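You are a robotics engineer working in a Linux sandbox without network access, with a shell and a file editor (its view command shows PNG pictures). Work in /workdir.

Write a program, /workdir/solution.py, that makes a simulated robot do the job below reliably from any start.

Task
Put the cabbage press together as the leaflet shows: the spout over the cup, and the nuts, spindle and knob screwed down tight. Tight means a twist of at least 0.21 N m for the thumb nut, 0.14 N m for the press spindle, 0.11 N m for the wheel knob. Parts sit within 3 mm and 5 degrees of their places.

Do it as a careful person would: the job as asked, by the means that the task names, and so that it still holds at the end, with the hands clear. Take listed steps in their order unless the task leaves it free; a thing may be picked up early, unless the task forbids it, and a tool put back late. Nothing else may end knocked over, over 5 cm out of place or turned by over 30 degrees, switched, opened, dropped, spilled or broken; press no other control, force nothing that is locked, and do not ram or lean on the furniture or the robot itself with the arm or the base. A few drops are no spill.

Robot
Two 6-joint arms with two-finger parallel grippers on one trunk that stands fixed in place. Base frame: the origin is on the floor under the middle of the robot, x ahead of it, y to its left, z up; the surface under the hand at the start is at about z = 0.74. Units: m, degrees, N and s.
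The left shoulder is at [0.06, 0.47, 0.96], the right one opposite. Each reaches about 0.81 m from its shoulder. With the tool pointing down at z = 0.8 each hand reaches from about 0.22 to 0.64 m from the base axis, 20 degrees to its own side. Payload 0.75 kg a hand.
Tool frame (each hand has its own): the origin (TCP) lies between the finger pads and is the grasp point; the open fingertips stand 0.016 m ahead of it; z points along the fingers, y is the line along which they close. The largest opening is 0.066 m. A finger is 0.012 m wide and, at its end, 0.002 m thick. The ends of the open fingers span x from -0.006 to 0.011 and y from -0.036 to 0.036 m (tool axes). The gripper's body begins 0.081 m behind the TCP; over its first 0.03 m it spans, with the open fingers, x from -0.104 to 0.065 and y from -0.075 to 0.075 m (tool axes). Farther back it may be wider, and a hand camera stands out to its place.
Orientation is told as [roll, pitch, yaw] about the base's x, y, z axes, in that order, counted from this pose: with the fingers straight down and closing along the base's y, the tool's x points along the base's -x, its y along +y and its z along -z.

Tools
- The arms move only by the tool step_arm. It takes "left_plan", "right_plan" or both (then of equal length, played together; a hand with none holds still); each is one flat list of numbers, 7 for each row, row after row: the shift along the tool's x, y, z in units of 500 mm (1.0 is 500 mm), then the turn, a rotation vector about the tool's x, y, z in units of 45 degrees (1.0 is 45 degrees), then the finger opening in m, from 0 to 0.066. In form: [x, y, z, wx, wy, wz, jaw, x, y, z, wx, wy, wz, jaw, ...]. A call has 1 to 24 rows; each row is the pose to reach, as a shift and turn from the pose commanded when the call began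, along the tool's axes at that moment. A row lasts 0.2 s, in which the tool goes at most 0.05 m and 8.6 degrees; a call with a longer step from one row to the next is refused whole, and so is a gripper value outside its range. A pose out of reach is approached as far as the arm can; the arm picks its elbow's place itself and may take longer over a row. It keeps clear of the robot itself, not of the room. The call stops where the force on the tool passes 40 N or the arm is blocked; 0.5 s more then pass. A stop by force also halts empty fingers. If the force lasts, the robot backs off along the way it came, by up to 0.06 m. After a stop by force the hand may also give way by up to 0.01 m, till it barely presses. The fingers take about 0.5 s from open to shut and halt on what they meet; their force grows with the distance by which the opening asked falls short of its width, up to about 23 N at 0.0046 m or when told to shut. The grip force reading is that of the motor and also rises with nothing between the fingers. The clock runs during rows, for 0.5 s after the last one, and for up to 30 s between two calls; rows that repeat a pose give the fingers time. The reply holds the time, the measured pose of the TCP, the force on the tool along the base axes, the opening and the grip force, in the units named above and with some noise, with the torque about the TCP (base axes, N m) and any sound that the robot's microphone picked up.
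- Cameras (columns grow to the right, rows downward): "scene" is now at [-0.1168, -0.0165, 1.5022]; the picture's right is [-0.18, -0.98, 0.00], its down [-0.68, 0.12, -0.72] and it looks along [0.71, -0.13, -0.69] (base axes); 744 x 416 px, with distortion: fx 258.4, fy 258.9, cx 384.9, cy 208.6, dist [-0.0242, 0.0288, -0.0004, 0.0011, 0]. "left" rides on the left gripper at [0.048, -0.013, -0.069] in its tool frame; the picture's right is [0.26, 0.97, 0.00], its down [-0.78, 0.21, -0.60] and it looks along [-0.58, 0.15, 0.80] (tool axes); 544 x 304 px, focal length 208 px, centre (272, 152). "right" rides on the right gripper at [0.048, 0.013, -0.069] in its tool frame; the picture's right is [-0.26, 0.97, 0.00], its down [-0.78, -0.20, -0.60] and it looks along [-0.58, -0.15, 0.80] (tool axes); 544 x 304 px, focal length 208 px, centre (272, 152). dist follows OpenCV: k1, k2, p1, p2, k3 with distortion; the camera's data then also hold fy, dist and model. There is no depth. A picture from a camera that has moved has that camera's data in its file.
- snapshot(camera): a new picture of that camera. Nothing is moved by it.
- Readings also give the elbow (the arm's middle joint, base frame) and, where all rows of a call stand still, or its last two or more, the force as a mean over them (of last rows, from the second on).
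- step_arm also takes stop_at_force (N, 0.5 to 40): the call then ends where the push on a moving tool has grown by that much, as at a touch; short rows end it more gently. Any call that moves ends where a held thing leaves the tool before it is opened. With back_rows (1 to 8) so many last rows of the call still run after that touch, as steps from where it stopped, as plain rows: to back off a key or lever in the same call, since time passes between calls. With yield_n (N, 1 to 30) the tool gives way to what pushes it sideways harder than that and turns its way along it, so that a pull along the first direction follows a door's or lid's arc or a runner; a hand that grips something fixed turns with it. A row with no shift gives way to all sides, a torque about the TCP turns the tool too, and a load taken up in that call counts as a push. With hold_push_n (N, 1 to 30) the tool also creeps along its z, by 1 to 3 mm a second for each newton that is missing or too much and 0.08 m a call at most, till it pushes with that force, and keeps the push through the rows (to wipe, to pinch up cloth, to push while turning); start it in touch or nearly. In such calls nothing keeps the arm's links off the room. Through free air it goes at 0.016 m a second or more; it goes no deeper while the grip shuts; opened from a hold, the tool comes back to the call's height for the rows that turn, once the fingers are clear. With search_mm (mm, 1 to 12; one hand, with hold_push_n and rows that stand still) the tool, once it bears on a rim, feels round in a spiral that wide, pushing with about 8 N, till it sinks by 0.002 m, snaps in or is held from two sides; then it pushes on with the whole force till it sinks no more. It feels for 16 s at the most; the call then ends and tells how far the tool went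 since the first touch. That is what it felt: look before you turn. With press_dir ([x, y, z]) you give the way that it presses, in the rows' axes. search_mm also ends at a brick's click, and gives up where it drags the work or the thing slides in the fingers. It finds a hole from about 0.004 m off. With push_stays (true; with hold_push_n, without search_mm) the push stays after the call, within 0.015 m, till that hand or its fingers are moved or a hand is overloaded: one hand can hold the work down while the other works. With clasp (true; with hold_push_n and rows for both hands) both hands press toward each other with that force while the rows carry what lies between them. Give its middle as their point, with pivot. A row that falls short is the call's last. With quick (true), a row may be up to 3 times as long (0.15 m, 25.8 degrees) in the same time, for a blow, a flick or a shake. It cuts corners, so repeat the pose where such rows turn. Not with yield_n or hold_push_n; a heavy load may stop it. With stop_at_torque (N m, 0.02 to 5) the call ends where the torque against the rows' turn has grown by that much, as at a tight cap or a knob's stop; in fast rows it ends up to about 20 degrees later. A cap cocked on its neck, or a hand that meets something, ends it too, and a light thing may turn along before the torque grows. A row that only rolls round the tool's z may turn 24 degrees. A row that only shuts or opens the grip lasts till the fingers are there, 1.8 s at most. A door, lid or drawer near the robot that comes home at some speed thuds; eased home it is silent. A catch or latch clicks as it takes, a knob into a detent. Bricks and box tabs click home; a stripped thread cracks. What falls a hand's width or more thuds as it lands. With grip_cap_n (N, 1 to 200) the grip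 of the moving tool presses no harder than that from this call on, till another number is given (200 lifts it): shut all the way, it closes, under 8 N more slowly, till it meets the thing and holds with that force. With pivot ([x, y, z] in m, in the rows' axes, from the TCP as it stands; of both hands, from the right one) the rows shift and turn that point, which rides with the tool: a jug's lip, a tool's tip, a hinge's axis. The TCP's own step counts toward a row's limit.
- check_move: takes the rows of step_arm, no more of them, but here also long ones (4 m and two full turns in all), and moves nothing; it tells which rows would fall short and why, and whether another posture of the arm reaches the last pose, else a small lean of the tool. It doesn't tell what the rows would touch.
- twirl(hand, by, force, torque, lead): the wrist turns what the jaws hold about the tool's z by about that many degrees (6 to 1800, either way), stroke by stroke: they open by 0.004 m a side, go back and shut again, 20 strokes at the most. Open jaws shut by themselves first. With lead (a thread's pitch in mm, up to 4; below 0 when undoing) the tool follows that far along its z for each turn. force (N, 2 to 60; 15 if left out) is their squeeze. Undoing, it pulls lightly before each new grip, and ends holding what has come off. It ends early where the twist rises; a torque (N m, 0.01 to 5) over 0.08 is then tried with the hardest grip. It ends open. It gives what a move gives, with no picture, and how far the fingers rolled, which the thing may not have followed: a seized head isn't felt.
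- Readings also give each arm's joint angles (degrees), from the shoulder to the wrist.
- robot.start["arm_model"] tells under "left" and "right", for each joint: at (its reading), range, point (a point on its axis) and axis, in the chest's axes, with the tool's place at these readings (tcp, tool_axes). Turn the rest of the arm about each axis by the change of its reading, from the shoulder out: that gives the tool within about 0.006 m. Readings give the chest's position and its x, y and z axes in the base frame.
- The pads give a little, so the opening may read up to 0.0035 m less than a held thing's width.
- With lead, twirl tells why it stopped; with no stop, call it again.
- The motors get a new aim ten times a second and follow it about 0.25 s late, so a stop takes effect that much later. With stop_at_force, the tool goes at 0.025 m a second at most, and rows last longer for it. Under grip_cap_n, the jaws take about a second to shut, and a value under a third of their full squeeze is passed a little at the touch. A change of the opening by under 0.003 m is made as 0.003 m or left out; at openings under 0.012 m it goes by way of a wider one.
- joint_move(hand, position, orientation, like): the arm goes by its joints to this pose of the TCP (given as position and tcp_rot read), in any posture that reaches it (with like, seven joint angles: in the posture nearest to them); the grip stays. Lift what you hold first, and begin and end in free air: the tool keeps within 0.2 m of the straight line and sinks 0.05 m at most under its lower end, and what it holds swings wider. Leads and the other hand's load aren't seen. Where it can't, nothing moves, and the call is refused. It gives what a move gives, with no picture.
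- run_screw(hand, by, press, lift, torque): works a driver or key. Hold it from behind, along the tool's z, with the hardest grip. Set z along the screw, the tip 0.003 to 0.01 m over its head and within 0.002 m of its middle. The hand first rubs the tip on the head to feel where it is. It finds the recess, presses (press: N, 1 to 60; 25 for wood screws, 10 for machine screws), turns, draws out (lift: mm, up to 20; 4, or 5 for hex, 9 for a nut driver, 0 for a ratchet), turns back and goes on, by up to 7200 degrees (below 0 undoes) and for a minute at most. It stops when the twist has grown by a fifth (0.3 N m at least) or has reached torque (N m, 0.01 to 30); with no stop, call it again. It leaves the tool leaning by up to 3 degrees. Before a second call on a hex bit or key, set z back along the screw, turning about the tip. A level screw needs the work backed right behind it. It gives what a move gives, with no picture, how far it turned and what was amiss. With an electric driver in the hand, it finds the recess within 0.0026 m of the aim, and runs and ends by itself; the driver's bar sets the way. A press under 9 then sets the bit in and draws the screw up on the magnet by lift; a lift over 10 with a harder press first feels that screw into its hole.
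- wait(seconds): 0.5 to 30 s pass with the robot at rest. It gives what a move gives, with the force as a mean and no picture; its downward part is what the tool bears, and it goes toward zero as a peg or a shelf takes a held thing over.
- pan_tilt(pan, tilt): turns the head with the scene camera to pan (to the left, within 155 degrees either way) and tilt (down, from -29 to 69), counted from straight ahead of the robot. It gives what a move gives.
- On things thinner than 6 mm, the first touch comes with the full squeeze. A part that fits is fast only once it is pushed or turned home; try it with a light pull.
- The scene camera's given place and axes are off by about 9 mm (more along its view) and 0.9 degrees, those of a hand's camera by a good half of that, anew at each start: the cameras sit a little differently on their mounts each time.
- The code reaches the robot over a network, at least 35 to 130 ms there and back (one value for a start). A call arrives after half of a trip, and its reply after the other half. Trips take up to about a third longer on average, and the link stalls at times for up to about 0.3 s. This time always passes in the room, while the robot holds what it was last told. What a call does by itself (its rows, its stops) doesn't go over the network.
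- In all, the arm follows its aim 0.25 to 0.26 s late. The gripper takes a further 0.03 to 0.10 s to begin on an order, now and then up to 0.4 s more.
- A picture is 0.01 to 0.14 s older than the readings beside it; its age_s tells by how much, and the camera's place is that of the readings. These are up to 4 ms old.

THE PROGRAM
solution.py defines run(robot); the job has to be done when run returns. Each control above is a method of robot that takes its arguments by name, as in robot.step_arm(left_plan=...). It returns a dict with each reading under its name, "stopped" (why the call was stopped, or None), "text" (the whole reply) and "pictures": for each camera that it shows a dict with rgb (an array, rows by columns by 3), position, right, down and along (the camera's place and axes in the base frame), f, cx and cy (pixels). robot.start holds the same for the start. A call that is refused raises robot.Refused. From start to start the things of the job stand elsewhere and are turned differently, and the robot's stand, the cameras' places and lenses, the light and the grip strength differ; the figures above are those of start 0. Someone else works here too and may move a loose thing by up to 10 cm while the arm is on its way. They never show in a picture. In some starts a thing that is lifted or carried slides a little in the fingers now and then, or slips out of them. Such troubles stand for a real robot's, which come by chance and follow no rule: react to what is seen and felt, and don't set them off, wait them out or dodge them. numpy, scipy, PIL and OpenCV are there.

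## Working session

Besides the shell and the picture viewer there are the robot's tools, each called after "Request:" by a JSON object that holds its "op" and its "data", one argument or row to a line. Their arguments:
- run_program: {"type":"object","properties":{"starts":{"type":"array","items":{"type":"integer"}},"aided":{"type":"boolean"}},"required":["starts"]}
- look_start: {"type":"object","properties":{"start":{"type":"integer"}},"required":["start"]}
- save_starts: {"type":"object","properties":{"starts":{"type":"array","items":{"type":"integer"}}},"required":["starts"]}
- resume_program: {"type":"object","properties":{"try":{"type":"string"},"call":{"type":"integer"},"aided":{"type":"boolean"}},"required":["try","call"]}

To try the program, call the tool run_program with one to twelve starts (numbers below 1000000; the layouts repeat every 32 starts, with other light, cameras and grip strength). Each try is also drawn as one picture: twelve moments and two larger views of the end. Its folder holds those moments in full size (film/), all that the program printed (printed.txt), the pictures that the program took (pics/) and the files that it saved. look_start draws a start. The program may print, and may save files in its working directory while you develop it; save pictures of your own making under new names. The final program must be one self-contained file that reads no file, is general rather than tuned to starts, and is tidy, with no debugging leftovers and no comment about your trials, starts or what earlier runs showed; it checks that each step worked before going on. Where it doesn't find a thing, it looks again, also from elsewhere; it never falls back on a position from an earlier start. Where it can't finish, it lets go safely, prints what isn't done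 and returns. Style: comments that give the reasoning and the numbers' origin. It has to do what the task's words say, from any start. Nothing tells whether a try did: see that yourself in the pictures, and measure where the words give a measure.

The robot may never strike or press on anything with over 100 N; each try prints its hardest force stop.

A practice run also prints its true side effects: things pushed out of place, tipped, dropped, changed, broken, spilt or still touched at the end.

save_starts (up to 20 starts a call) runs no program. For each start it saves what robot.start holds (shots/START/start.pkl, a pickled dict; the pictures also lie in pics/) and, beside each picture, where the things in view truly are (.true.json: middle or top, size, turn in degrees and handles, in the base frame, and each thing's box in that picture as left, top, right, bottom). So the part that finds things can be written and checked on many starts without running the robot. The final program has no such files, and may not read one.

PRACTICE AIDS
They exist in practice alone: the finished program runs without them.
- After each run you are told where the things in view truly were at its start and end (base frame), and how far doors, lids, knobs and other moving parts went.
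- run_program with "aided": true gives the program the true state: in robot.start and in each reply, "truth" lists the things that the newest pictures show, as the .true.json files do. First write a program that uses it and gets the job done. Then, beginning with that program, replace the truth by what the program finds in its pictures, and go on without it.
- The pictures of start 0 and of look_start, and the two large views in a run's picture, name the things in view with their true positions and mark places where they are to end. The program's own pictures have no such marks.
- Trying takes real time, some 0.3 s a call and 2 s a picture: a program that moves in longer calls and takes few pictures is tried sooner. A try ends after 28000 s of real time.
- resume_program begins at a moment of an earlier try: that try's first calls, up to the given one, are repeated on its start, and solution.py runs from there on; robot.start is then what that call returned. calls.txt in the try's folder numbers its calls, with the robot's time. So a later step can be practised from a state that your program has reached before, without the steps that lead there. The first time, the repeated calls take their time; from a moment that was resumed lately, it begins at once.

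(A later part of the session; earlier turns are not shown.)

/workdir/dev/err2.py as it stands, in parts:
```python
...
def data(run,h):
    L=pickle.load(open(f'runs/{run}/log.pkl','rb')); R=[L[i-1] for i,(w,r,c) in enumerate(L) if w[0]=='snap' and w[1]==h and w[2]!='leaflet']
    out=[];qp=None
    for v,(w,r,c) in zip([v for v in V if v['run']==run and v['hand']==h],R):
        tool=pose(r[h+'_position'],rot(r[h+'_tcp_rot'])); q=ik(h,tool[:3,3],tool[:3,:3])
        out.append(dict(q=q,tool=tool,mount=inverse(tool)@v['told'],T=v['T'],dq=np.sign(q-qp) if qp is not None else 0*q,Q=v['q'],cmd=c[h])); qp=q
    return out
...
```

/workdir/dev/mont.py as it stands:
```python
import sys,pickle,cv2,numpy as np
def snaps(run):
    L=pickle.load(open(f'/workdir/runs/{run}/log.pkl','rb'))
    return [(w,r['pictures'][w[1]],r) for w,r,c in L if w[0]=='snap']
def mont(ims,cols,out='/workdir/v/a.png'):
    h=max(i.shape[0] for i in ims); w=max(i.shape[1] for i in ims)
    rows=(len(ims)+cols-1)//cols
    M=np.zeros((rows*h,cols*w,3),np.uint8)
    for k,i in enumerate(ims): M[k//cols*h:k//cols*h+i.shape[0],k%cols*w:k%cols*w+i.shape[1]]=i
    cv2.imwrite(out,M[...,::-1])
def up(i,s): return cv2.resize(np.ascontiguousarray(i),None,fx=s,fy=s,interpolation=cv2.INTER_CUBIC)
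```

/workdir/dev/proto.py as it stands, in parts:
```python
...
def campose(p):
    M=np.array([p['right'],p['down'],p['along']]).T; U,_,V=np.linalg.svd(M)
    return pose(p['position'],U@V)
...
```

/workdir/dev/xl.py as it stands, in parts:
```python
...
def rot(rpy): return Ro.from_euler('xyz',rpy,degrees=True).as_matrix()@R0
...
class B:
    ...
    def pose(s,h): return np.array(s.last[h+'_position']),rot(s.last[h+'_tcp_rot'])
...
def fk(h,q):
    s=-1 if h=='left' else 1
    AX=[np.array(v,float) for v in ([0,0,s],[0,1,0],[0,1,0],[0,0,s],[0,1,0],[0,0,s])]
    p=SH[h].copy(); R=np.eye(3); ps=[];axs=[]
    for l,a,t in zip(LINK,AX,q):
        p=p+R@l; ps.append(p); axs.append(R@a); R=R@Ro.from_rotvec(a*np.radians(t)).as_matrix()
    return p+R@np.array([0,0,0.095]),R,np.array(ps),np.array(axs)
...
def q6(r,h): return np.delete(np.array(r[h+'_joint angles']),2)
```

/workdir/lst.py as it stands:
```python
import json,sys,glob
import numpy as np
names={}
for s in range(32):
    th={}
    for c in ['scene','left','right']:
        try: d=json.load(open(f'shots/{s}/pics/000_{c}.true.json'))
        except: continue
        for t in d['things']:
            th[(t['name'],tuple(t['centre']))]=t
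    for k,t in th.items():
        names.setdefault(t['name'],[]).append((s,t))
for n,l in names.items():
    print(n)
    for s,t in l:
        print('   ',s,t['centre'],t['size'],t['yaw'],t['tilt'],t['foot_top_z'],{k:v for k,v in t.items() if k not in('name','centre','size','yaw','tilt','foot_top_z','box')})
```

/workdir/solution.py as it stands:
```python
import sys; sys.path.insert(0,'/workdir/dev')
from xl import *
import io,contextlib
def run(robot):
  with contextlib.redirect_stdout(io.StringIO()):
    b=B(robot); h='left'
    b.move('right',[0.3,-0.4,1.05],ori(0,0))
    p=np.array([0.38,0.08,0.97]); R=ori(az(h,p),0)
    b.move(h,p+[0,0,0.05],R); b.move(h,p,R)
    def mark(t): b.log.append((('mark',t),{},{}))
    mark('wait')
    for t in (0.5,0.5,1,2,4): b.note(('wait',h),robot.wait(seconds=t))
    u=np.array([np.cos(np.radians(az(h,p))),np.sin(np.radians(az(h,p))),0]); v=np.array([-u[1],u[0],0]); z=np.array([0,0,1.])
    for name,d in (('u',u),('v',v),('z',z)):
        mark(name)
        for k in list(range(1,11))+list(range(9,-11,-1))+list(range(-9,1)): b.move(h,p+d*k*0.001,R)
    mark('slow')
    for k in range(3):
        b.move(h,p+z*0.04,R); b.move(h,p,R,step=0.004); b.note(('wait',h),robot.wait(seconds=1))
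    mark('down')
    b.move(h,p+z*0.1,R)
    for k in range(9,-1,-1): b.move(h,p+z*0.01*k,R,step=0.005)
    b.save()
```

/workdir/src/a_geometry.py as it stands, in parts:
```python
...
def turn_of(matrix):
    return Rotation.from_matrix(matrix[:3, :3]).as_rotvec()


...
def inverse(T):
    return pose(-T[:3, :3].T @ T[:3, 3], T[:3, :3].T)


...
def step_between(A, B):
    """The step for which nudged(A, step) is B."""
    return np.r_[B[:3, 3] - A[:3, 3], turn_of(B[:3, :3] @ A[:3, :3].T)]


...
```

```bash
cd /workdir; ls -la --time-style=full-iso runs/009*/{solution.py,log.pkl}; tail -n 2 runs/009*/calls.txt; head -c 600 runs/010_start0/calls.txt; python3 lst.py | head -40
```

```text
-rw-r--r-- 1 agent agent 23053449 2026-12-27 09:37:58.890842343 +0000 runs/009_start2/log.pkl
-rw-r--r-- 1 agent agent     1154 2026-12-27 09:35:07.942004170 +0000 runs/009_start2/solution.py
-rw-r--r-- 1 agent agent 23054613 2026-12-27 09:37:46.714842889 +0000 runs/009_start33/log.pkl
-rw-r--r-- 1 agent agent     1154 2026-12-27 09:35:07.799060588 +0000 runs/009_start33/solution.py
-rw-r--r-- 1 agent agent 23051412 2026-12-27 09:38:03.382842141 +0000 runs/009_start39/log.pkl
-rw-r--r-- 1 agent agent     1154 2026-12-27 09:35:08.378132325 +0000 runs/009_start39/solution.py
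==> runs/009_start2/calls.txt <==
93 93.7 s snapshot
94 96.9 s step_arm

==> runs/009_start33/calls.txt <==
93 89.9 s snapshot
94 92.7 s step_arm

==> runs/009_start39/calls.txt <==
93 96.0 s snapshot
94 99.0 s step_arm
1 1.6 s step_arm
2 3.7 s step_arm
3 4.7 s step_arm
4 5.8 s wait
5 6.9 s wait
6 8.5 s wait
7 11.1 s wait
8 15.7 s wait
9 16.5 s step_arm
10 17.3 s step_arm
11 18.1 s step_arm
12 18.9 s step_arm
13 19.8 s step_arm
14 20.6 s step_arm
15 21.4 s step_arm
16 22.2 s step_arm
17 23.0 s step_arm
18 23.8 s step_arm
19 24.6 s step_arm
20 25.4 s step_arm
21 26.2 s step_arm
22 27.1 s step_arm
23 27.9 s step_arm
24 28.7 s step_arm
25 29.5 s step_arm
26 30.3 s step_arm
27 31.1 s step_arm
28 31.9 s step_arm
29 32.7 s step_arm
30 33.5 s step_arm
31 34.3 s step_arm
32 35.1 s step_arm
33 35.9 s step_arm
34 36.7 juice cup
    0 [0.361, -0.075, 0.753] [0.047, 0.047, 0.026] -97.0 0 [0.74, 0.766] {}
    1 [0.327, 0.082, 0.753] [0.047, 0.047, 0.026] 43.0 0 [0.74, 0.766] {}
    2 [0.323, 0.076, 0.753] [0.047, 0.047, 0.026] 69.0 0 [0.74, 0.766] {}
    3 [0.37, 0.115, 0.753] [0.047, 0.047, 0.026] 48.0 0 [0.74, 0.766] {}
    4 [0.296, 0.054, 0.753] [0.047, 0.047, 0.026] -116.0 0 [0.74, 0.766] {}
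    5 [0.505, 0.445, 0.753] [0.047, 0.047, 0.026] -162.0 0 [0.74, 0.766] {}
    6 [0.558, 0.266, 0.753] [0.047, 0.047, 0.026] -135.0 0 [0.74, 0.766] {}
    7 [0.356, 0.288, 0.753] [0.047, 0.047, 0.026] 63.0 0 [0.74, 0.766] {}
    8 [0.387, 0.176, 0.753] [0.047, 0.047, 0.026] -89.0 0 [0.74, 0.766] {}
    9 [0.435, 0.124, 0.753] [0.047, 0.047, 0.026] -89.0 0 [0.74, 0.766] {}
    10 [0.373, 0.158, 0.753] [0.047, 0.047, 0.026] -159.0 0 [0.74, 0.766] {}
    11 [0.372, 0.115, 0.753] [0.047, 0.047, 0.026] 5.0 0 [0.74, 0.766] {}
    12 [0.381, 0.105, 0.753] [0.047, 0.047, 0.026] 119.0 0 [0.74, 0.766] {}
    13 [0.324, 0.163, 0.753] [0.047, 0.047, 0.026] 47.0 0 [0.74, 0.766] {}
    14 [0.313, 0.199, 0.753] [0.047, 0.047, 0.026] -102.0 0 [0.74, 0.766] {}
    15 [0.298, 0.052, 0.753] [0.047, 0.047, 0.026] 64.0 0 [0.74, 0.766] {}
    16 [0.328, 0.093, 0.753] [0.047, 0.047, 0.026] -81.0 0 [0.74, 0.766] {}
    17 [0.439, 0.105, 0.753] [0.047, 0.047, 0.026] -97.0 0 [0.74, 0.766] {}
    18 [0.384, 0.304, 0.753] [0.047, 0.047, 0.026] -72.0 0 [0.74, 0.766] {}
    19 [0.366, 0.15, 0.753] [0.047, 0.047, 0.026] -74.0 0 [0.74, 0.766] {}
    20 [0.32, 0.139, 0.753] [0.047, 0.047, 0.026] 14.0 0 [0.74, 0.766] {}
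    21 [0.298, 0.13, 0.753] [0.047, 0.047, 0.026] -107.0 0 [0.74, 0.766] {}
    22 [0.335, 0.19, 0.753] [0.047, 0.047, 0.026] 173.0 0 [0.74, 0.766] {}
    23 [0.375, 0.189, 0.753] [0.047, 0.047, 0.026] -40.0 0 [0.74, 0.766] {}
    24 [0.392, -0.142, 0.753] [0.047, 0.047, 0.026] -36.0 0 [0.74, 0.766] {}
    25 [0.35, 0.362, 0.753] [0.047, 0.047, 0.026] 48.0 0 [0.74, 0.766] {}
    26 [0.328, 0.13, 0.753] [0.047, 0.047, 0.026] -43.0 0 [0.74, 0.766] {}
    27 [0.368, 0.052, 0.753] [0.047, 0.047, 0.026] -96.0 0 [0.74, 0.766] {}
    28 [0.336, 0.173, 0.753] [0.047, 0.047, 0.026] -108.0 0 [0.74, 0.766] {}
    29 [0.717, 0.338, 0.753] [0.047, 0.047, 0.026] 179.0 0 [0.74, 0.766] {}
    30 [0.379, 0.221, 0.753] [0.047, 0.047, 0.026] 145.0 0 [0.74, 0.766] {}
    31 [0.301, 0.143, 0.753] [0.047, 0.047, 0.026] -177.0 0 [0.74, 0.766] {}
juice pan
    0 [0.408, 0.36, 0.755] [0.12, 0.139, 0.03] 159.0 0 [0.74, 0.77] {}
    1 [0.359, 0.271, 0.755] [0.12, 0.139, 0.03] 130.0 0 [0.74, 0.77] {}
    2 [0.383, 0.302, 0.755] [0.12, 0.139, 0.03] -107.0 0 [0.74, 0.77] {}
    3 [0.4, 0.262, 0.755] [0.12, 0.139, 0.03] 3.0 0 [0.74, 0.77] {}
    4 [0.354, 0.288, 0.755] [0.12, 0.139, 0.03] -68.0 0 [0.74, 0.77] {}
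    5 [0.456, 0.321, 0.755] [0.12, 0.139, 0.03] -74.0 0 [0.74, 0.77] {}
```

```bash
cd /workdir; export OMP_NUM_THREADS=1 OPENBLAS_NUM_THREADS=1; cat lst.py; ls shots/0 shots/0/pics; python3 - <<'E'
import json,glob
f=glob.glob('/workdir/shots/4/**/*scene*.true.json',recursive=True)[0]
T=json.load(open(f)); 
for t in (T if isinstance(T,list) else T['things']): print(t)
E
```

```text
import json,sys,glob
import numpy as np
names={}
for s in range(32):
    th={}
    for c in ['scene','left','right']:
        try: d=json.load(open(f'shots/{s}/pics/000_{c}.true.json'))
        except: continue
        for t in d['things']:
            th[(t['name'],tuple(t['centre']))]=t
    for k,t in th.items():
        names.setdefault(t['name'],[]).append((s,t))
for n,l in names.items():
    print(n)
    for s,t in l:
        print('   ',s,t['centre'],t['size'],t['yaw'],t['tilt'],t['foot_top_z'],{k:v for k,v in t.items() if k not in('name','centre','size','yaw','tilt','foot_top_z','box')})
shots/0:
pics
start.pkl

shots/0/pics:
000_left.json
000_left.png
000_left.true.json
000_right.json
000_right.png
000_right.true.json
000_scene.json
000_scene.png
000_scene.true.json
{'name': 'juice cup', 'centre': [0.296, 0.054, 0.753], 'size': [0.047, 0.047, 0.026], 'yaw': -116.0, 'tilt': 0, 'foot_top_z': [0.74, 0.766], 'box': [421, 237, 440, 258]}
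{'name': 'juice pan', 'centre': [0.354, 0.288, 0.755], 'size': [0.12, 0.139, 0.03], 'yaw': -68.0, 'tilt': 0, 'foot_top_z': [0.74, 0.77], 'box': [326, 182, 372, 229]}
{'name': 'slatted press basket', 'centre': [0.582, 0.32, 0.771], 'size': [0.099, 0.099, 0.062], 'yaw': -174.0, 'tilt': 0, 'foot_top_z': [0.74, 0.802], 'box': [349, 123, 383, 161]}
{'name': 'press plunger', 'centre': [0.356, -0.138, 0.772], 'size': [0.084, 0.084, 0.065], 'yaw': -10.0, 'tilt': 0, 'foot_top_z': [0.74, 0.805], 'box': [494, 233, 529, 266]}
{'name': 'column sleeve', 'centre': [0.535, -0.154, 0.812], 'size': [0.02, 0.02, 0.121], 'yaw': -68.0, 'tilt': 0, 'foot_top_z': [0.752, 0.873], 'box': [520, 161, 544, 197]}
{'name': 'column sleeve', 'centre': [0.556, -0.205, 0.812], 'size': [0.02, 0.02, 0.121], 'yaw': -68.0, 'tilt': 0, 'foot_top_z': [0.752, 0.873], 'box': [540, 160, 566, 196]}
{'name': 'cross beam', 'centre': [0.46, -0.195, 0.748], 'size': [0.206, 0.032, 0.016], 'yaw': -91.0, 'tilt': 0, 'foot_top_z': [0.74, 0.756], 'box': [496, 204, 581, 238]}
{'name': 'hand wheel', 'centre': [0.335, -0.252, 0.747], 'size': [0.092, 0.092, 0.014], 'yaw': -91.0, 'tilt': 0, 'foot_top_z': [0.74, 0.754], 'box': [539, 252, 580, 288]}
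{'name': 'thumb nut', 'centre': [0.309, -0.013, 0.747], 'size': [0.029, 0.028, 0.015], 'yaw': 164.0, 'tilt': 0, 'foot_top_z': [0.74, 0.755], 'box': [452, 245, 465, 257]}
{'name': 'thumb nut', 'centre': [0.271, -0.129, 0.747], 'size': [0.029, 0.028, 0.015], 'yaw': 134.0, 'tilt': 0, 'foot_top_z': [0.74, 0.755], 'box': [497, 271, 512, 285]}
{'name': 'press spindle', 'centre': [0.338, -0.222, 0.759], 'size': [0.028, 0.028, 0.082], 'yaw': 123.0, 'tilt': 90, 'foot_top_z': [0.739, 0.778], 'box': [538, 247, 560, 278]}
{'name': 'wheel knob', 'centre': [0.327, 0.422, 0.751], 'size': [0.026, 0.025, 0.023], 'yaw': 62.0, 'tilt': 0, 'foot_top_z': [0.74, 0.763], 'box': [295, 197, 306, 209]}
{'name': 'press base', 'centre': [0.469, 0.06, 0.823], 'size': [0.21, 0.172, 0.167], 'yaw': -90.0, 'tilt': 0, 'foot_top_z': [0.74, 0.907], 'box': [397, 153, 490, 231]}
{'name': 'peg board', 'centre': [0.558, -0.209, 0.758], 'size': [0.17, 0.06, 0.036], 'yaw': -68.0, 'tilt': 0, 'foot_top_z': [0.74, 0.776], 'box': [511, 182, 580, 206]}
{'name': 'press leaflet', 'centre': [0.73, 0.004, 0.873], 'size': [0.42, 0.193, 0.265], 'yaw': -90.0, 'tilt': 0, 'foot_top_z': [0.74, 1.005], 'box': [405, 37, 586, 176]}
```

```bash
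cd /workdir; export OMP_NUM_THREADS=1 OPENBLAS_NUM_THREADS=1; cat > dev/lay.py <<'E'
import json,numpy as np,cv2,sys
def things(s):
    th={}
    for c in ['scene','left','right']:
        try: d=json.load(open(f'/workdir/shots/{s}/pics/000_{c}.true.json'))
        except: continue
        for t in d['things']: th[(t['name'],tuple(t['centre']))]=t
    return list(th.values())
if __name__=='__main__':
    S=330; W=int(1.0*S);H=int(0.62*S); M=np.full((H*7,W*5,3),255,np.uint8)
    col={'juice cup':(200,200,0),'juice pan':(120,120,120),'slatted press basket':(40,100,160),'press plunger':(80,160,220),'column sleeve':(0,0,0),'cross beam':(0,140,0),'hand wheel':(0,0,220),'thumb nut':(0,190,230),'press spindle':(255,0,255),'wheel knob':(0,0,0),'press base':(0,140,0),'peg board':(80,160,220),'press leaflet':(255,150,150)}
    for s in range(32):
        im=M[s//5*H:s//5*H+H,s%5*W:s%5*W+W]; P=lambda x,y:(int((0.6-y)*S),int((0.82-x)*S))
        for sy in(.47,-.47): cv2.circle(im,P(.06,sy),int(.6*S),(255,200,150),1)
        for t in things(s):
            n=t['name']; x,y,z=t['centre']; a=np.radians(t['yaw']); u=np.array([np.cos(a),np.sin(a)]); v=u[::-1]*[-1,1]; c=np.array([x,y]); w,d,h=t['size']
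            if n in('cross beam','press base','peg board','press leaflet'): cv2.polylines(im,[np.array([P(*(c+i*u*w/2+j*v*d/2)) for i,j in((1,1),(1,-1),(-1,-1),(-1,1))])],True,col[n],1)
            else: cv2.circle(im,P(x,y),int(w/2*S),col[n],-1 if w<.05 else 2)
        cv2.putText(im,str(s),(3,14),0,.5,(0,0,0)); cv2.rectangle(im,(0,0),(W-1,H-1),(0,0,0),1)
    cv2.imwrite('/workdir/v/a.png',M)
E
python3 dev/lay.py
```

```text
Traceback (most recent call last):
  File "/workdir/dev/lay.py", line 18, in <module>
    else: cv2.circle(im,P(x,y),int(w/2*S),col[n],-1 if w<.05 else 2)
                                          ~~~^^^
KeyError: 'red dip pot'
```

View /workdir/v/a.png

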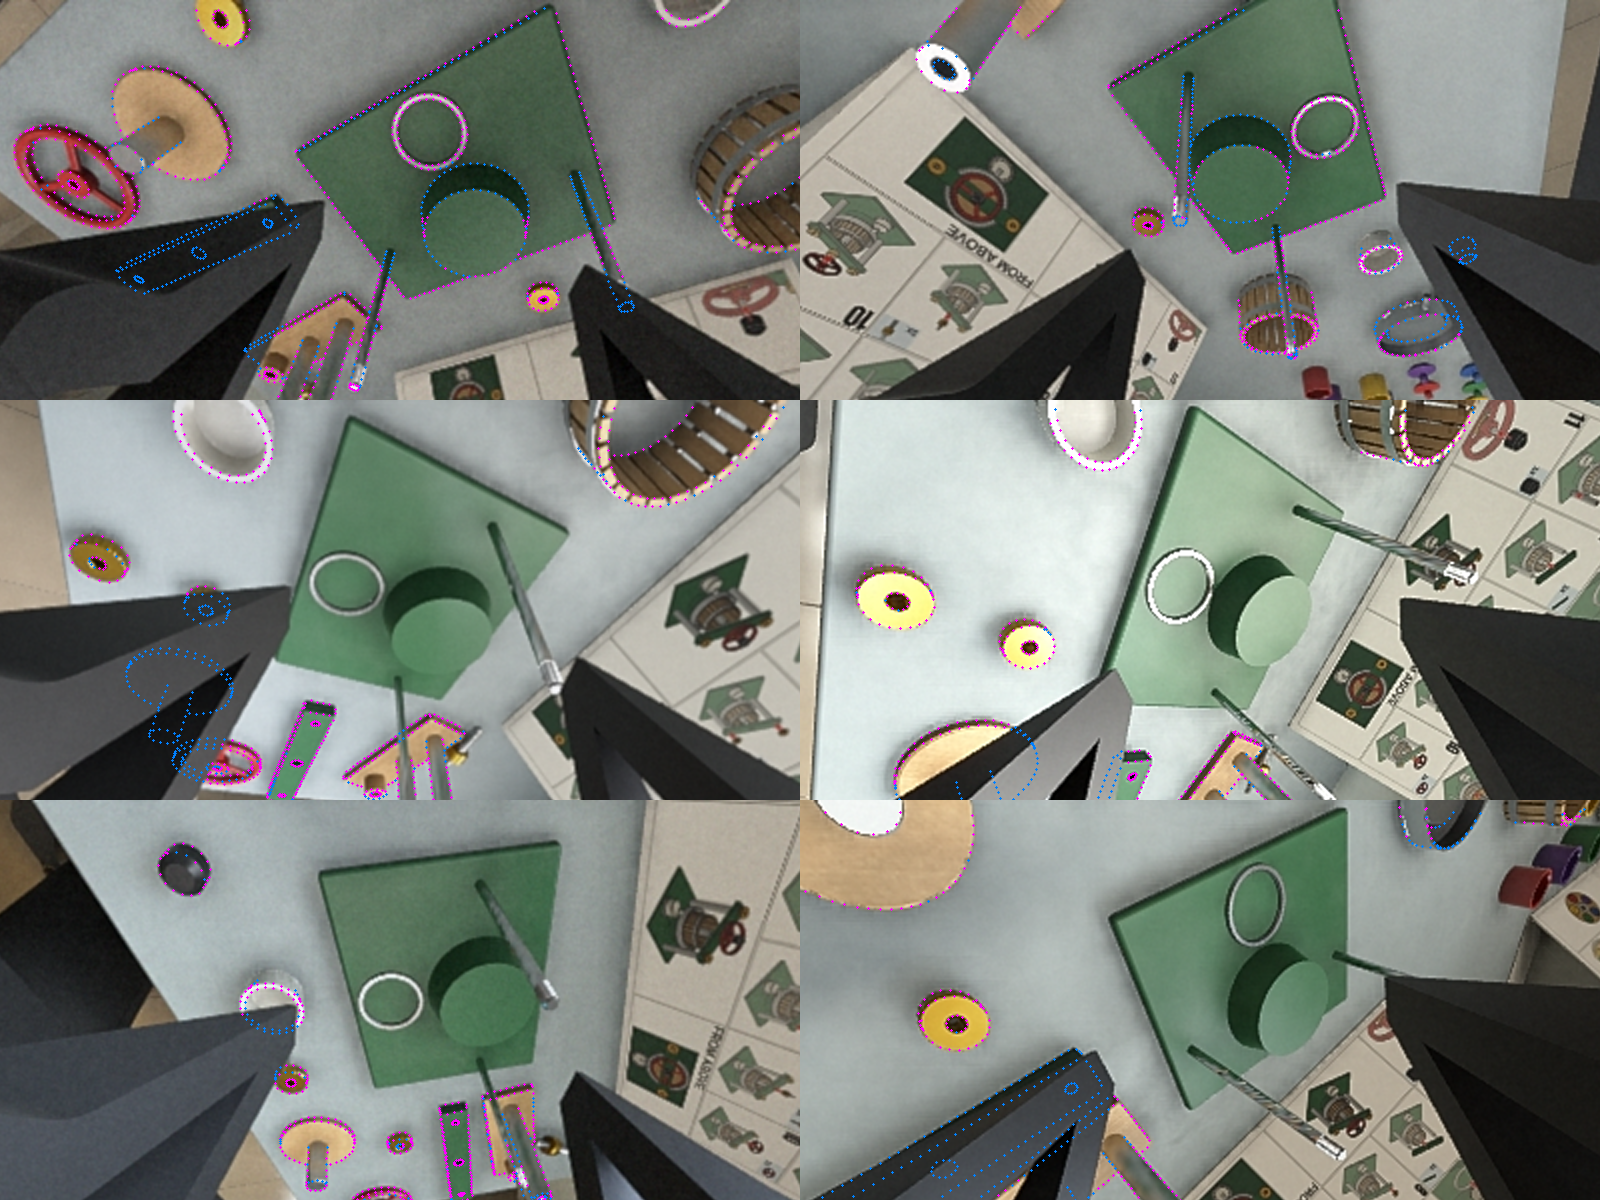

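```bash
cd /workdir; export OMP_NUM_THREADS=1 OPENBLAS_NUM_THREADS=1; sed -i 's/else: cv2.circle(im,P(x,y),int(w\/2\*S),col\[n\]/else: cv2.circle(im,P(x,y),int(w\/2*S),col.get(n,(220,220,220))/' dev/lay.py; python3 dev/lay.py
```

```text
(no output)
```

View /workdir/v/a.png

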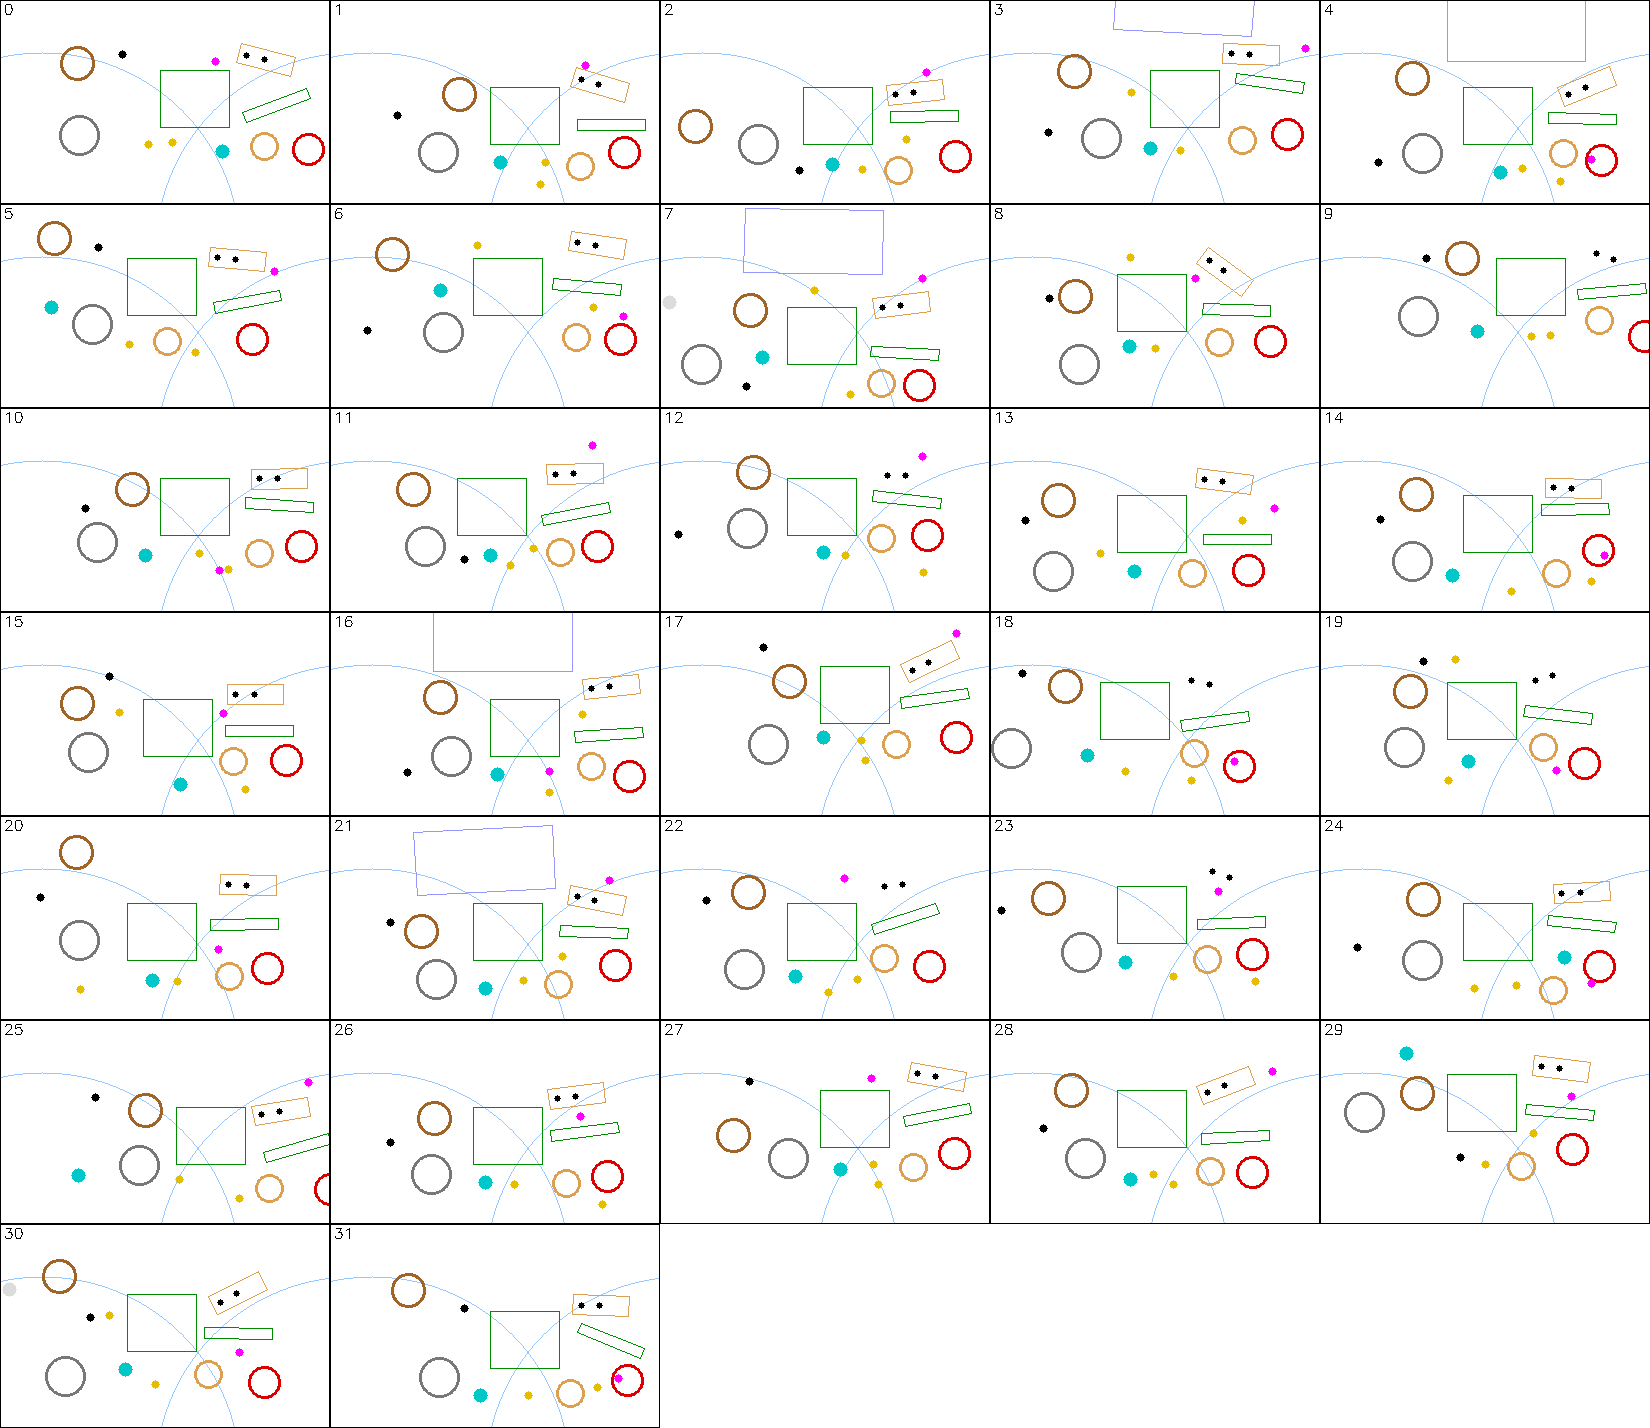

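```bash
cd /workdir; export OMP_NUM_THREADS=1 OPENBLAS_NUM_THREADS=1
python3 - <<'E'
import sys; sys.path.insert(0,'dev')
from proto import *
S=snaps('007_start12'); print([(i,w[1:]) for i,(w,p,r) in enumerate(S)])
print({k:v for k,v in S[1][1].items() if k!='rgb'})
st=pickle.load(open('shots/3/start.pkl','rb')); print(st.keys()); print(st['arm_model']['left'])
for s in range(0,32,5):
    st=pickle.load(open(f'shots/{s}/start.pkl','rb')); print(st['chest position'],st['chest axes'][0],st['left_position'],st['right_position'])
mont([p['rgb'] for w,p,r in S if w[1]!='scene'][:12],3)
E
```

```text
[(0, ('left', 'gripper')), (1, ('left', 'gripper')), (2, ('left', 'gripper')), (3, ('right', 'shut')), (4, ('left', 'gripper')), (5, ('right', '28')), (6, ('left', 'rod')), (7, ('left', 'rod')), (8, ('left', 'rod'))]
{'position': array([0.279, 0.199, 1.113]), 'right': array([ 0.965,  0.118, -0.234]), 'down': array([0.205, 0.215, 0.955]), 'along': array([ 0.163, -0.97 ,  0.183]), 'f': 207.5, 'cx': 272.0, 'cy': 152.0, 'age_s': 0.077}
dict_keys(['stopped', 'text', 'time_s', 'left_position', 'left_tcp_rot', 'left_ft_force', 'left_moment', 'left_gripper_width', 'left_gripper_force', 'left_joint angles', 'left_elbow', 'right_position', 'right_tcp_rot', 'right_ft_force', 'right_moment', 'right_gripper_width', 'right_gripper_force', 'right_joint angles', 'right_elbow', 'chest position', 'chest axes', 'head pan, tilt', 'pictures', 'arm_model'])
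{'at': [46.12, 29.0, 0.0, 68.13, 0.02, 84.33, 45.81], 'range': [[-175.0, 175.0], [-104.0, 70.0], [0.0, 0.0], [2.0, 178.0], [-175.0, 175.0], [-105.0, 126.0], [-175.0, 175.0]], 'point': [[0.06, 0.47, -0.0481], [0.06, 0.47, 0.0], [0.06, 0.47, 0.0], [0.1969, 0.3276, 0.2335], [0.3345, 0.1846, 0.2087], [0.4033, 0.1131, 0.1963], [0.4014, 0.115, 0.0915]], 'axis': [[0.0, 0.0, -1.0], [0.7207, 0.6932, 0.0], [0.0, 0.0, 0.0], [0.7207, 0.6932, 0.0], [-0.6878, 0.7152, 0.1242], [0.7207, 0.6932, -0.0003], [0.018, -0.0182, 0.9997]], 'slides': [False, False, False, False, False, False, False], 'tcp': [0.3998, 0.1167, -0.0034], 'tool_axes': [[-0.9998, 0.0043, 0.0173], [0.0046, 0.9998, 0.0182], [-0.0172, 0.0182, -0.9997]]}
[0.0, -0.0, 0.96] [1.0, 0.0004, 0.0] [0.3468, 0.0604, 0.9569] [0.3394, -0.2445, 1.0598]
[-0.0002, 0.0001, 0.9601] [1.0, 0.0004, 0.0] [0.3208, 0.2686, 1.089] [0.3485, -0.0437, 1.0013]
[-0.0001, 0.0, 0.96] [1.0, 0.0, 0.0] [0.2743, 0.0929, 1.0746] [0.386, -0.2456, 0.9823]
[0.0, -0.0002, 0.96] [1.0, 0.0, 0.0] [0.3261, 0.1362, 1.0366] [0.323, -0.1423, 1.0002]
[-0.0001, -0.0, 0.9601] [1.0, 0.0004, 0.0] [0.3148, 0.1613, 1.0376] [0.3314, -0.1215, 1.04]
[-0.0, -0.0001, 0.9599] [1.0, 0.0004, 0.0] [0.2751, 0.0926, 1.0719] [0.3525, -0.2245, 1.0643]
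[0.0001, 0.0001, 0.9599] [1.0, 0.0, 0.0] [0.4425, 0.3151, 1.0047] [0.3461, -0.0583, 0.9565]
```

View /workdir/v/a.png

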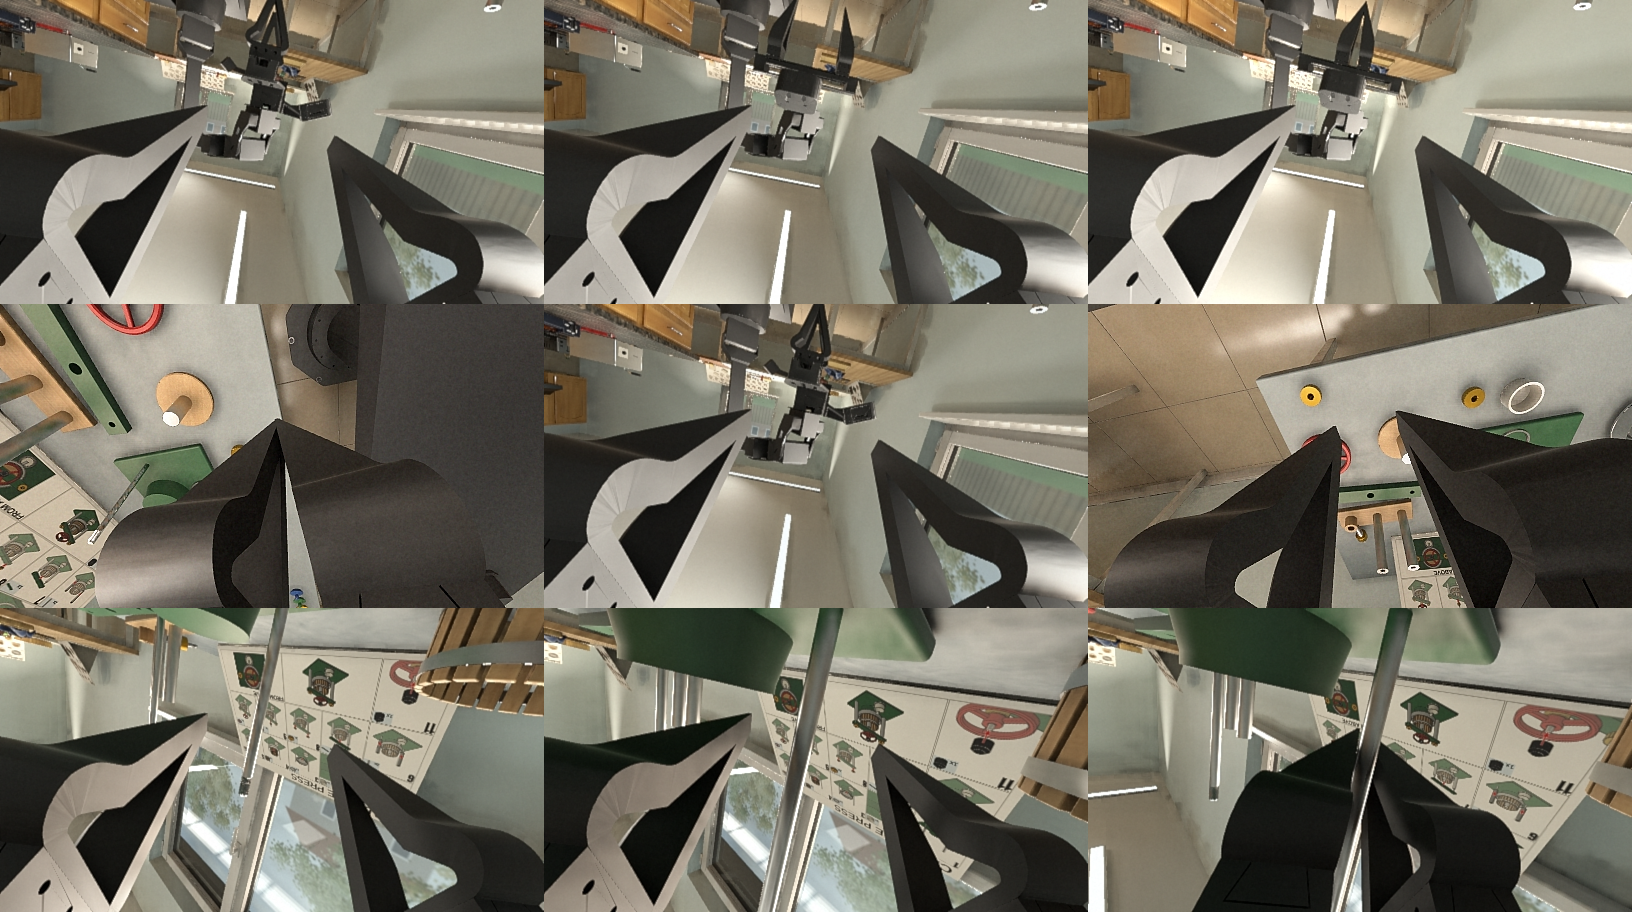

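```bash
cd /workdir; export OMP_NUM_THREADS=1 OPENBLAS_NUM_THREADS=1; python3 - <<'E'
import sys; sys.path.insert(0,'dev')
from proto import *
from xl import rot
np.set_printoptions(precision=5)
for s in (0,5,9):
    st=pickle.load(open(f'shots/{s}/start.pkl','rb'))
    for h in('left','right'):
        p=st['pictures'][h]; print(p['position'],p['right'],p['f'],(inverse(pose(st[h+'_position'],rot(st[h+'_tcp_rot'])))@campose(p))[:3].T.ravel())
print(st['text'][:1500])
print(pickle.load(open('geo.pkl','rb')))
E
ls runs/009_start2/pics | head -5; cat runs/009_start2/pics/*left.json | head -c 600
```

```text
[0.2998 0.0461 1.0265] [-0.2491  0.9683  0.02  ] 207.5 [ 0.25608  0.96666  0.00046 -0.77555  0.20574 -0.59682 -0.57701  0.15248  0.80237  0.04787 -0.01342 -0.06918]
[ 0.2915 -0.2317  1.1302] [ 0.254   0.9671 -0.0144] 207.5 [-0.2559   0.9667   0.00073 -0.77616 -0.20501 -0.59627 -0.57627 -0.15315  0.80278  0.04886  0.01215 -0.06986]
[0.2741 0.2563 1.1587] [-0.2543  0.967   0.0142] 207.5 [ 0.25618  0.96663  0.0012  -0.77619  0.20645 -0.59574 -0.5761   0.15168  0.80318  0.04765 -0.01154 -0.06919]
[ 0.3025 -0.0294  1.0713] [ 0.247   0.9688 -0.0229] 207.5 [-0.25574  0.96675  0.00081 -0.77593 -0.20476 -0.59667 -0.57666 -0.15322  0.80249  0.04685  0.01337 -0.06962]
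[0.2917 0.086  1.0651] [-0.2524  0.9674  0.0224] 207.5 [ 0.25605  0.96666 -0.00026 -0.7751   0.20514 -0.59761 -0.57764  0.15322  0.80178  0.04802 -0.01354 -0.06921]
[ 0.2974 -0.2216  1.1473] [ 0.2535  0.9673 -0.0141] 207.5 [-0.25703  0.9664  -0.00179 -0.77539 -0.20733 -0.59648 -0.57681 -0.15193  0.80263  0.04954  0.01252 -0.06919]
time_s: 0.0
left_position: [0.3388, 0.1007, 0.9955]
left_tcp_rot: [1.1, 0.8, -0.2]
left_ft_force: [-0.5, 0.2, -0.2]
left_moment: [0.0, 0.02, -0.02]
left_gripper_width: 0.066
left_gripper_force: 0.2
left_joint angles: [53.0, 22.1, 0.0, 71.8, 0.0, 87.4, 52.7]
left_elbow: [0.1609, 0.3359, 1.2149]
right_position: [0.3459, -0.2348, 1.0775]
right_tcp_rot: [-0.7, 0.9, 0.2]
right_ft_force: [-0.4, 1.0, 0.2]
right_moment: [0.0, 0.01, 0.0]
right_gripper_width: 0.066
right_gripper_force: 0.1
right_joint angles: [39.4, 2.9, 0.0, 83.1, 0.1, 95.1, 39.2]
right_elbow: [0.1178, -0.4232, 1.2571]
chest position: [0.0, -0.0, 0.96]
chest axes: [[1.0, 0.0004, 0.0], [-0.0004, 1.0, 0.0], [0.0, 0.0, 1.0]]
head pan, tilt: [1.5, 45.7]
{'px0': np.float64(-111.28274884158394), 'px1': np.float64(59.10494094917711), 'py': np.float64(104.2970747471374), 'ph': np.float64(12.694784334069208), 'pr0': np.float64(45.34128506677168), 'pr1': np.float64(40.00933312162166), 'pz': np.float64(45.794542529301), 'rx': np.float64(-78.08531616558892), 'rr': np.float64(27.320614351561858), 'rb': np.float64(24.058929817699944), 'rz': np.float64(17.933536269404286), 'rod': np.float64(3.6657203505115508), 'rody': np.float64(85.1625145547299), 'stud': np.float64(3.263244779199881), 'studz': np.float64(151.99999999987463), 'rodz': np.float64(167.00012821508335), 'cr0': np.float64(15.879229581579867), 'cr1': np.float64(23.759318827795383), 'cb': np.float64(20.105710488357985), 'cz': np.float64(26.000145673571915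), 'nr': np.float64(57.61275391021444), 'nb': np.float64(57.370568302951725), 'nz0': np.float64(4.7718016659762945), 'nz1': np.float64(29.999991466398978), 'nf': np.float64(9.999999999999753), 'nd': np.float64(42.35351821635416), 'ndz': np.float64(13.281920244992323), 'nfoot': np.float64(42.0), 'kr': np.float64(48.33806851549082), 'kb': np.float64(43.56827439212924), 'kz': np.float64(61.99996703120361), 'ur': np.float64(42.08054730141393), 'uz': np.float64(8.707121228697458), 'us': np.float64(10.34503520865952), 'uz1': np.float64(65.0001229025005), 'sr': np.float64(9.837590961359487), 'sb': np.float64(3.888744778473885), 'sz': np.float64(120.99972216847327), 'bl': np.float64(102.86645671441141), 'bw': np.float64(15.815205942005615), 'bz': np.float64(15.999731432867152), 'bh': np.float64(3.931946421572701), 'bhy': np.float64(84.96060889321285), 'bc': np.float64(6.282398093554412), 'wr': np.float64(45.815301014061845), 'wb': np.float64(37.818452209729685), 'wz0': np.float64(2.6095044363358375), 'wz1': np.float64(10.082512249297118), 'wh': np.float64(11.892158049005056), 'whb': np.float64(4.181512260707658), 'whz': np.float64(13.999869816177734), 'tr': np.float64(14.762637332136274), 'tz0': np.float64(4.881732707186091), 'tz1': np.float64(14.999664790364088), 'tb': np.float64(4.479735409602361), 'tc': np.float64(9.0), 'ir': np.float64(6.0), 'iz0': np.float64(35.0), 'iz1': np.float64(52.0), 'ic': np.float64(14.0), 'it': np.float64(4.0), 'iz2': np.float64(82.0), 'or_': np.float64(12.599619024894448), 'oz0': np.float64(17.908714423775546), 'oz1': np.float64(23.000013175361953), 'ot': np.float64(7.946461854037488), 'gl': np.float64(84.5526958179603), 'gw': np.float64(29.40915686486686), 'gz': np.float64(10.714793295120039), 'gs': np.float64(14.0086352407842), 'gsx': np.float64(54.766672228642186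), 'gsz': np.float64(35.99970614260952), 'gsb': np.float64(7.060950237493331), 'pz0': np.float64(3.8062286105386964), 'bz0': np.float64(0.8810071495532007), 'uz0': np.float64(2.0706404490135877), 'oz': np.float64(0.746942997196862), 'kz0': np.float64(1.0797401270134028), 'cz0': np.float64(1.9238937502570252)}
000_left.json
000_left.png
000_right.json
000_right.png
000_scene.json
{"position": [0.2314, 0.0629, 1.1218], "right": [-0.2502, 0.968, 0.0207], "down": [0.7845, 0.1902, 0.5902], "along": [0.5674, 0.1639, -0.807], "f": 207.5, "cx": 272.0, "cy": 152.0, "age_s": 0.124}{"position": [0.2953, 0.2244, 1.0045], "right": [0.8125, 0.5168, 0.2697], "down": [0.0593, -0.5336, 0.8437], "along": [0.5799, -0.6695, -0.4642], "f": 207.5, "cx": 272.0, "cy": 152.0, "age_s": 0.123}{"position": [0.3974, 0.174, 1.0381], "right": [0.868, 0.4958, 0.027], "down": [0.3344, -0.6238, 0.7064], "along": [0.3671, -0.6042, -0.7072], "f": 207.5, "cx": 272.0, "cy": 152.0, "age_s": 0.102}{"positio
```

```bash
cd /workdir; export OMP_NUM_THREADS=1 OPENBLAS_NUM_THREADS=1; python3 - <<'E'
import sys; sys.path.insert(0,'dev')
from err2 import *
for run in ('009_start39','009_start33','009_start2'):
  for h in('left','right'):
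    D=data(run,h); M=np.array([step_between(D[0]['mount'],d['mount'])/([MM]*3+[DEG]*3) for d in D])
    print(run,h,np.mean([d['mount'][:3,3] for d in D],0)/MM,M.std(0))
for d in D[:10]: print(d['mount'][:3,3]/MM, d['q'].round(0))
E
```

```text
009_start39 left [ 47.3226 -12.4354 -69.073 ] [0.2626 0.4186 0.1886 0.0478 0.0727 0.035 ]
009_start39 right [ 48.1843  12.4316 -69.999 ] [0.3112 0.4692 0.194  0.0994 0.0561 0.0375]
009_start33 left [ 48.0403 -12.1507 -69.1771] [0.6571 0.3589 0.2847 0.0346 0.0425 0.0317]
009_start33 right [ 46.7741  12.8296 -69.607 ] [0.2591 0.6015 0.1454 0.0373 0.0297 0.031 ]
009_start2 left [ 48.0717 -13.0946 -69.3238] [0.6324 0.5073 0.1739 0.0426 0.0521 0.0496]
009_start2 right [ 48.462   13.4239 -69.4989] [0.5499 0.3342 0.1937 0.0514 0.0403 0.0338]
[ 47.7489  13.8226 -69.6008] [51. 41. 41.  4. 88.  5.]
[ 47.1855  13.8761 -69.4746] [50. 46. 35.  4. 93. -9.]
[ 48.0723  13.564  -69.8485] [58. 14. 95. -3. 47. 39.]
[ 48.6483  13.7496 -69.6254] [57. 29. 63. -3. 69. 67.]
[ 47.6806  13.903  -69.239 ] [45. 19. 80. 18. 62.  1.]
[ 48.8237  13.2532 -69.7095] [62. 44. 42. -5. 80. 85.]
[ 48.8947  13.3499 -69.5369] [57. 37. 61. -2. 66. 69.]
[ 48.6015  13.7093 -69.4938] [49. 24. 76. 13. 58. 53.]
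[ 48.7179  12.8956 -69.4998] [ 64.  27.  70. -13.  55. 132.]
[ 48.9413  13.183  -69.5692] [48. 19. 94. 24. 38. 63.]
```

```bash
cd /workdir; export OMP_NUM_THREADS=1 OPENBLAS_NUM_THREADS=1; python3 - <<'E'
import sys; sys.path.insert(0,'dev')
from err2 import *
for run in ('009_start39','009_start33','009_start2'):
  for h in('left','right'):
    D=data(run,h)
    A=np.vstack([np.c_[d['tool'][:3,:3],np.eye(3)] for d in D]); y=np.concatenate([(d['tool']@d['mount'])[:3,3]-d['tool'][:3,3] for d in D])
    x=np.linalg.lstsq(A,y,rcond=None)[0]; 
    L=pickle.load(open(f'runs/{run}/log.pkl','rb')); R=[L[i-1][1] for i,(w,r,c) in enumerate(L) if w[0]=='snap' and w[1]==h]
    e=np.array([np.array(r[h+'_position'])-fk(h,q6(r,h))[0] for r in R])
    er=np.array([turn_of(rot(r[h+'_tcp_rot'])@fk(h,q6(r,h))[1].T) for r in R])
    print(run,h,x/MM,(y-A@x).std()/MM,'| read-fk',e.mean(0)/MM,e.std(0)/MM,er.mean(0)/DEG,er.std(0)/DEG, turn_of(D[3]['mount'])/DEG)
E
```

```text
009_start39 left [ 47.7865 -12.6098 -69.3376   0.1684  -0.6749  -0.1817] 0.16182008568120523 | read-fk [ 0.0256 -0.1815  0.0743] [0.2067 0.2506 0.2437] [-0.045  -0.0089  0.024 ] [0.0572 0.0686 0.037 ] [-31.2483 -24.0254  72.4856]
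009_start39 right [ 47.803   12.6492 -69.6223  -0.4974  -0.6077   0.0528] 0.15244310082145204 | read-fk [ 0.1319  0.0987 -0.0445] [0.2572 0.2376 0.327 ] [ 0.0275  0.0083 -0.0517] [0.0584 0.0369 0.0575] [-25.6665 -33.5587 100.7611]
009_start33 left [ 47.8249 -12.5994 -69.6384   0.797    0.4504  -0.4156] 0.1746343377989696 | read-fk [ 0.1362 -0.0557 -0.0642] [0.2476 0.2515 0.3014] [-0.0375  0.0092  0.0435] [0.0453 0.051  0.0448] [-31.1706 -23.9582  72.4837]
009_start33 right [ 47.6657  12.7041 -69.4369   1.0133  -0.2755   0.3277] 0.1629677995195248 | read-fk [0.1375 0.0964 0.0527] [0.2498 0.2672 0.2968] [ 0.0202 -0.0128 -0.0678] [0.0702 0.043  0.0547] [-25.6735 -33.4212 100.8195]
009_start2 left [ 47.7596 -12.6218 -69.2223  -0.9723   0.0484  -0.0343] 0.15259724198524197 | read-fk [ 0.0566 -0.0303 -0.0318] [0.2156 0.2349 0.3124] [-0.023   0.0001  0.0611] [0.0381 0.0443 0.0436] [-31.0612 -23.9914  72.4718]
009_start2 right [ 47.834   12.7698 -69.3746  -0.641    0.825    0.3361] 0.1682252496669242 | read-fk [ 0.0762  0.0486 -0.0341] [0.2438 0.17   0.4205] [-0.0028 -0.0108 -0.0518] [0.0624 0.0471 0.04  ] [-25.6044 -33.3801 100.7718]
```

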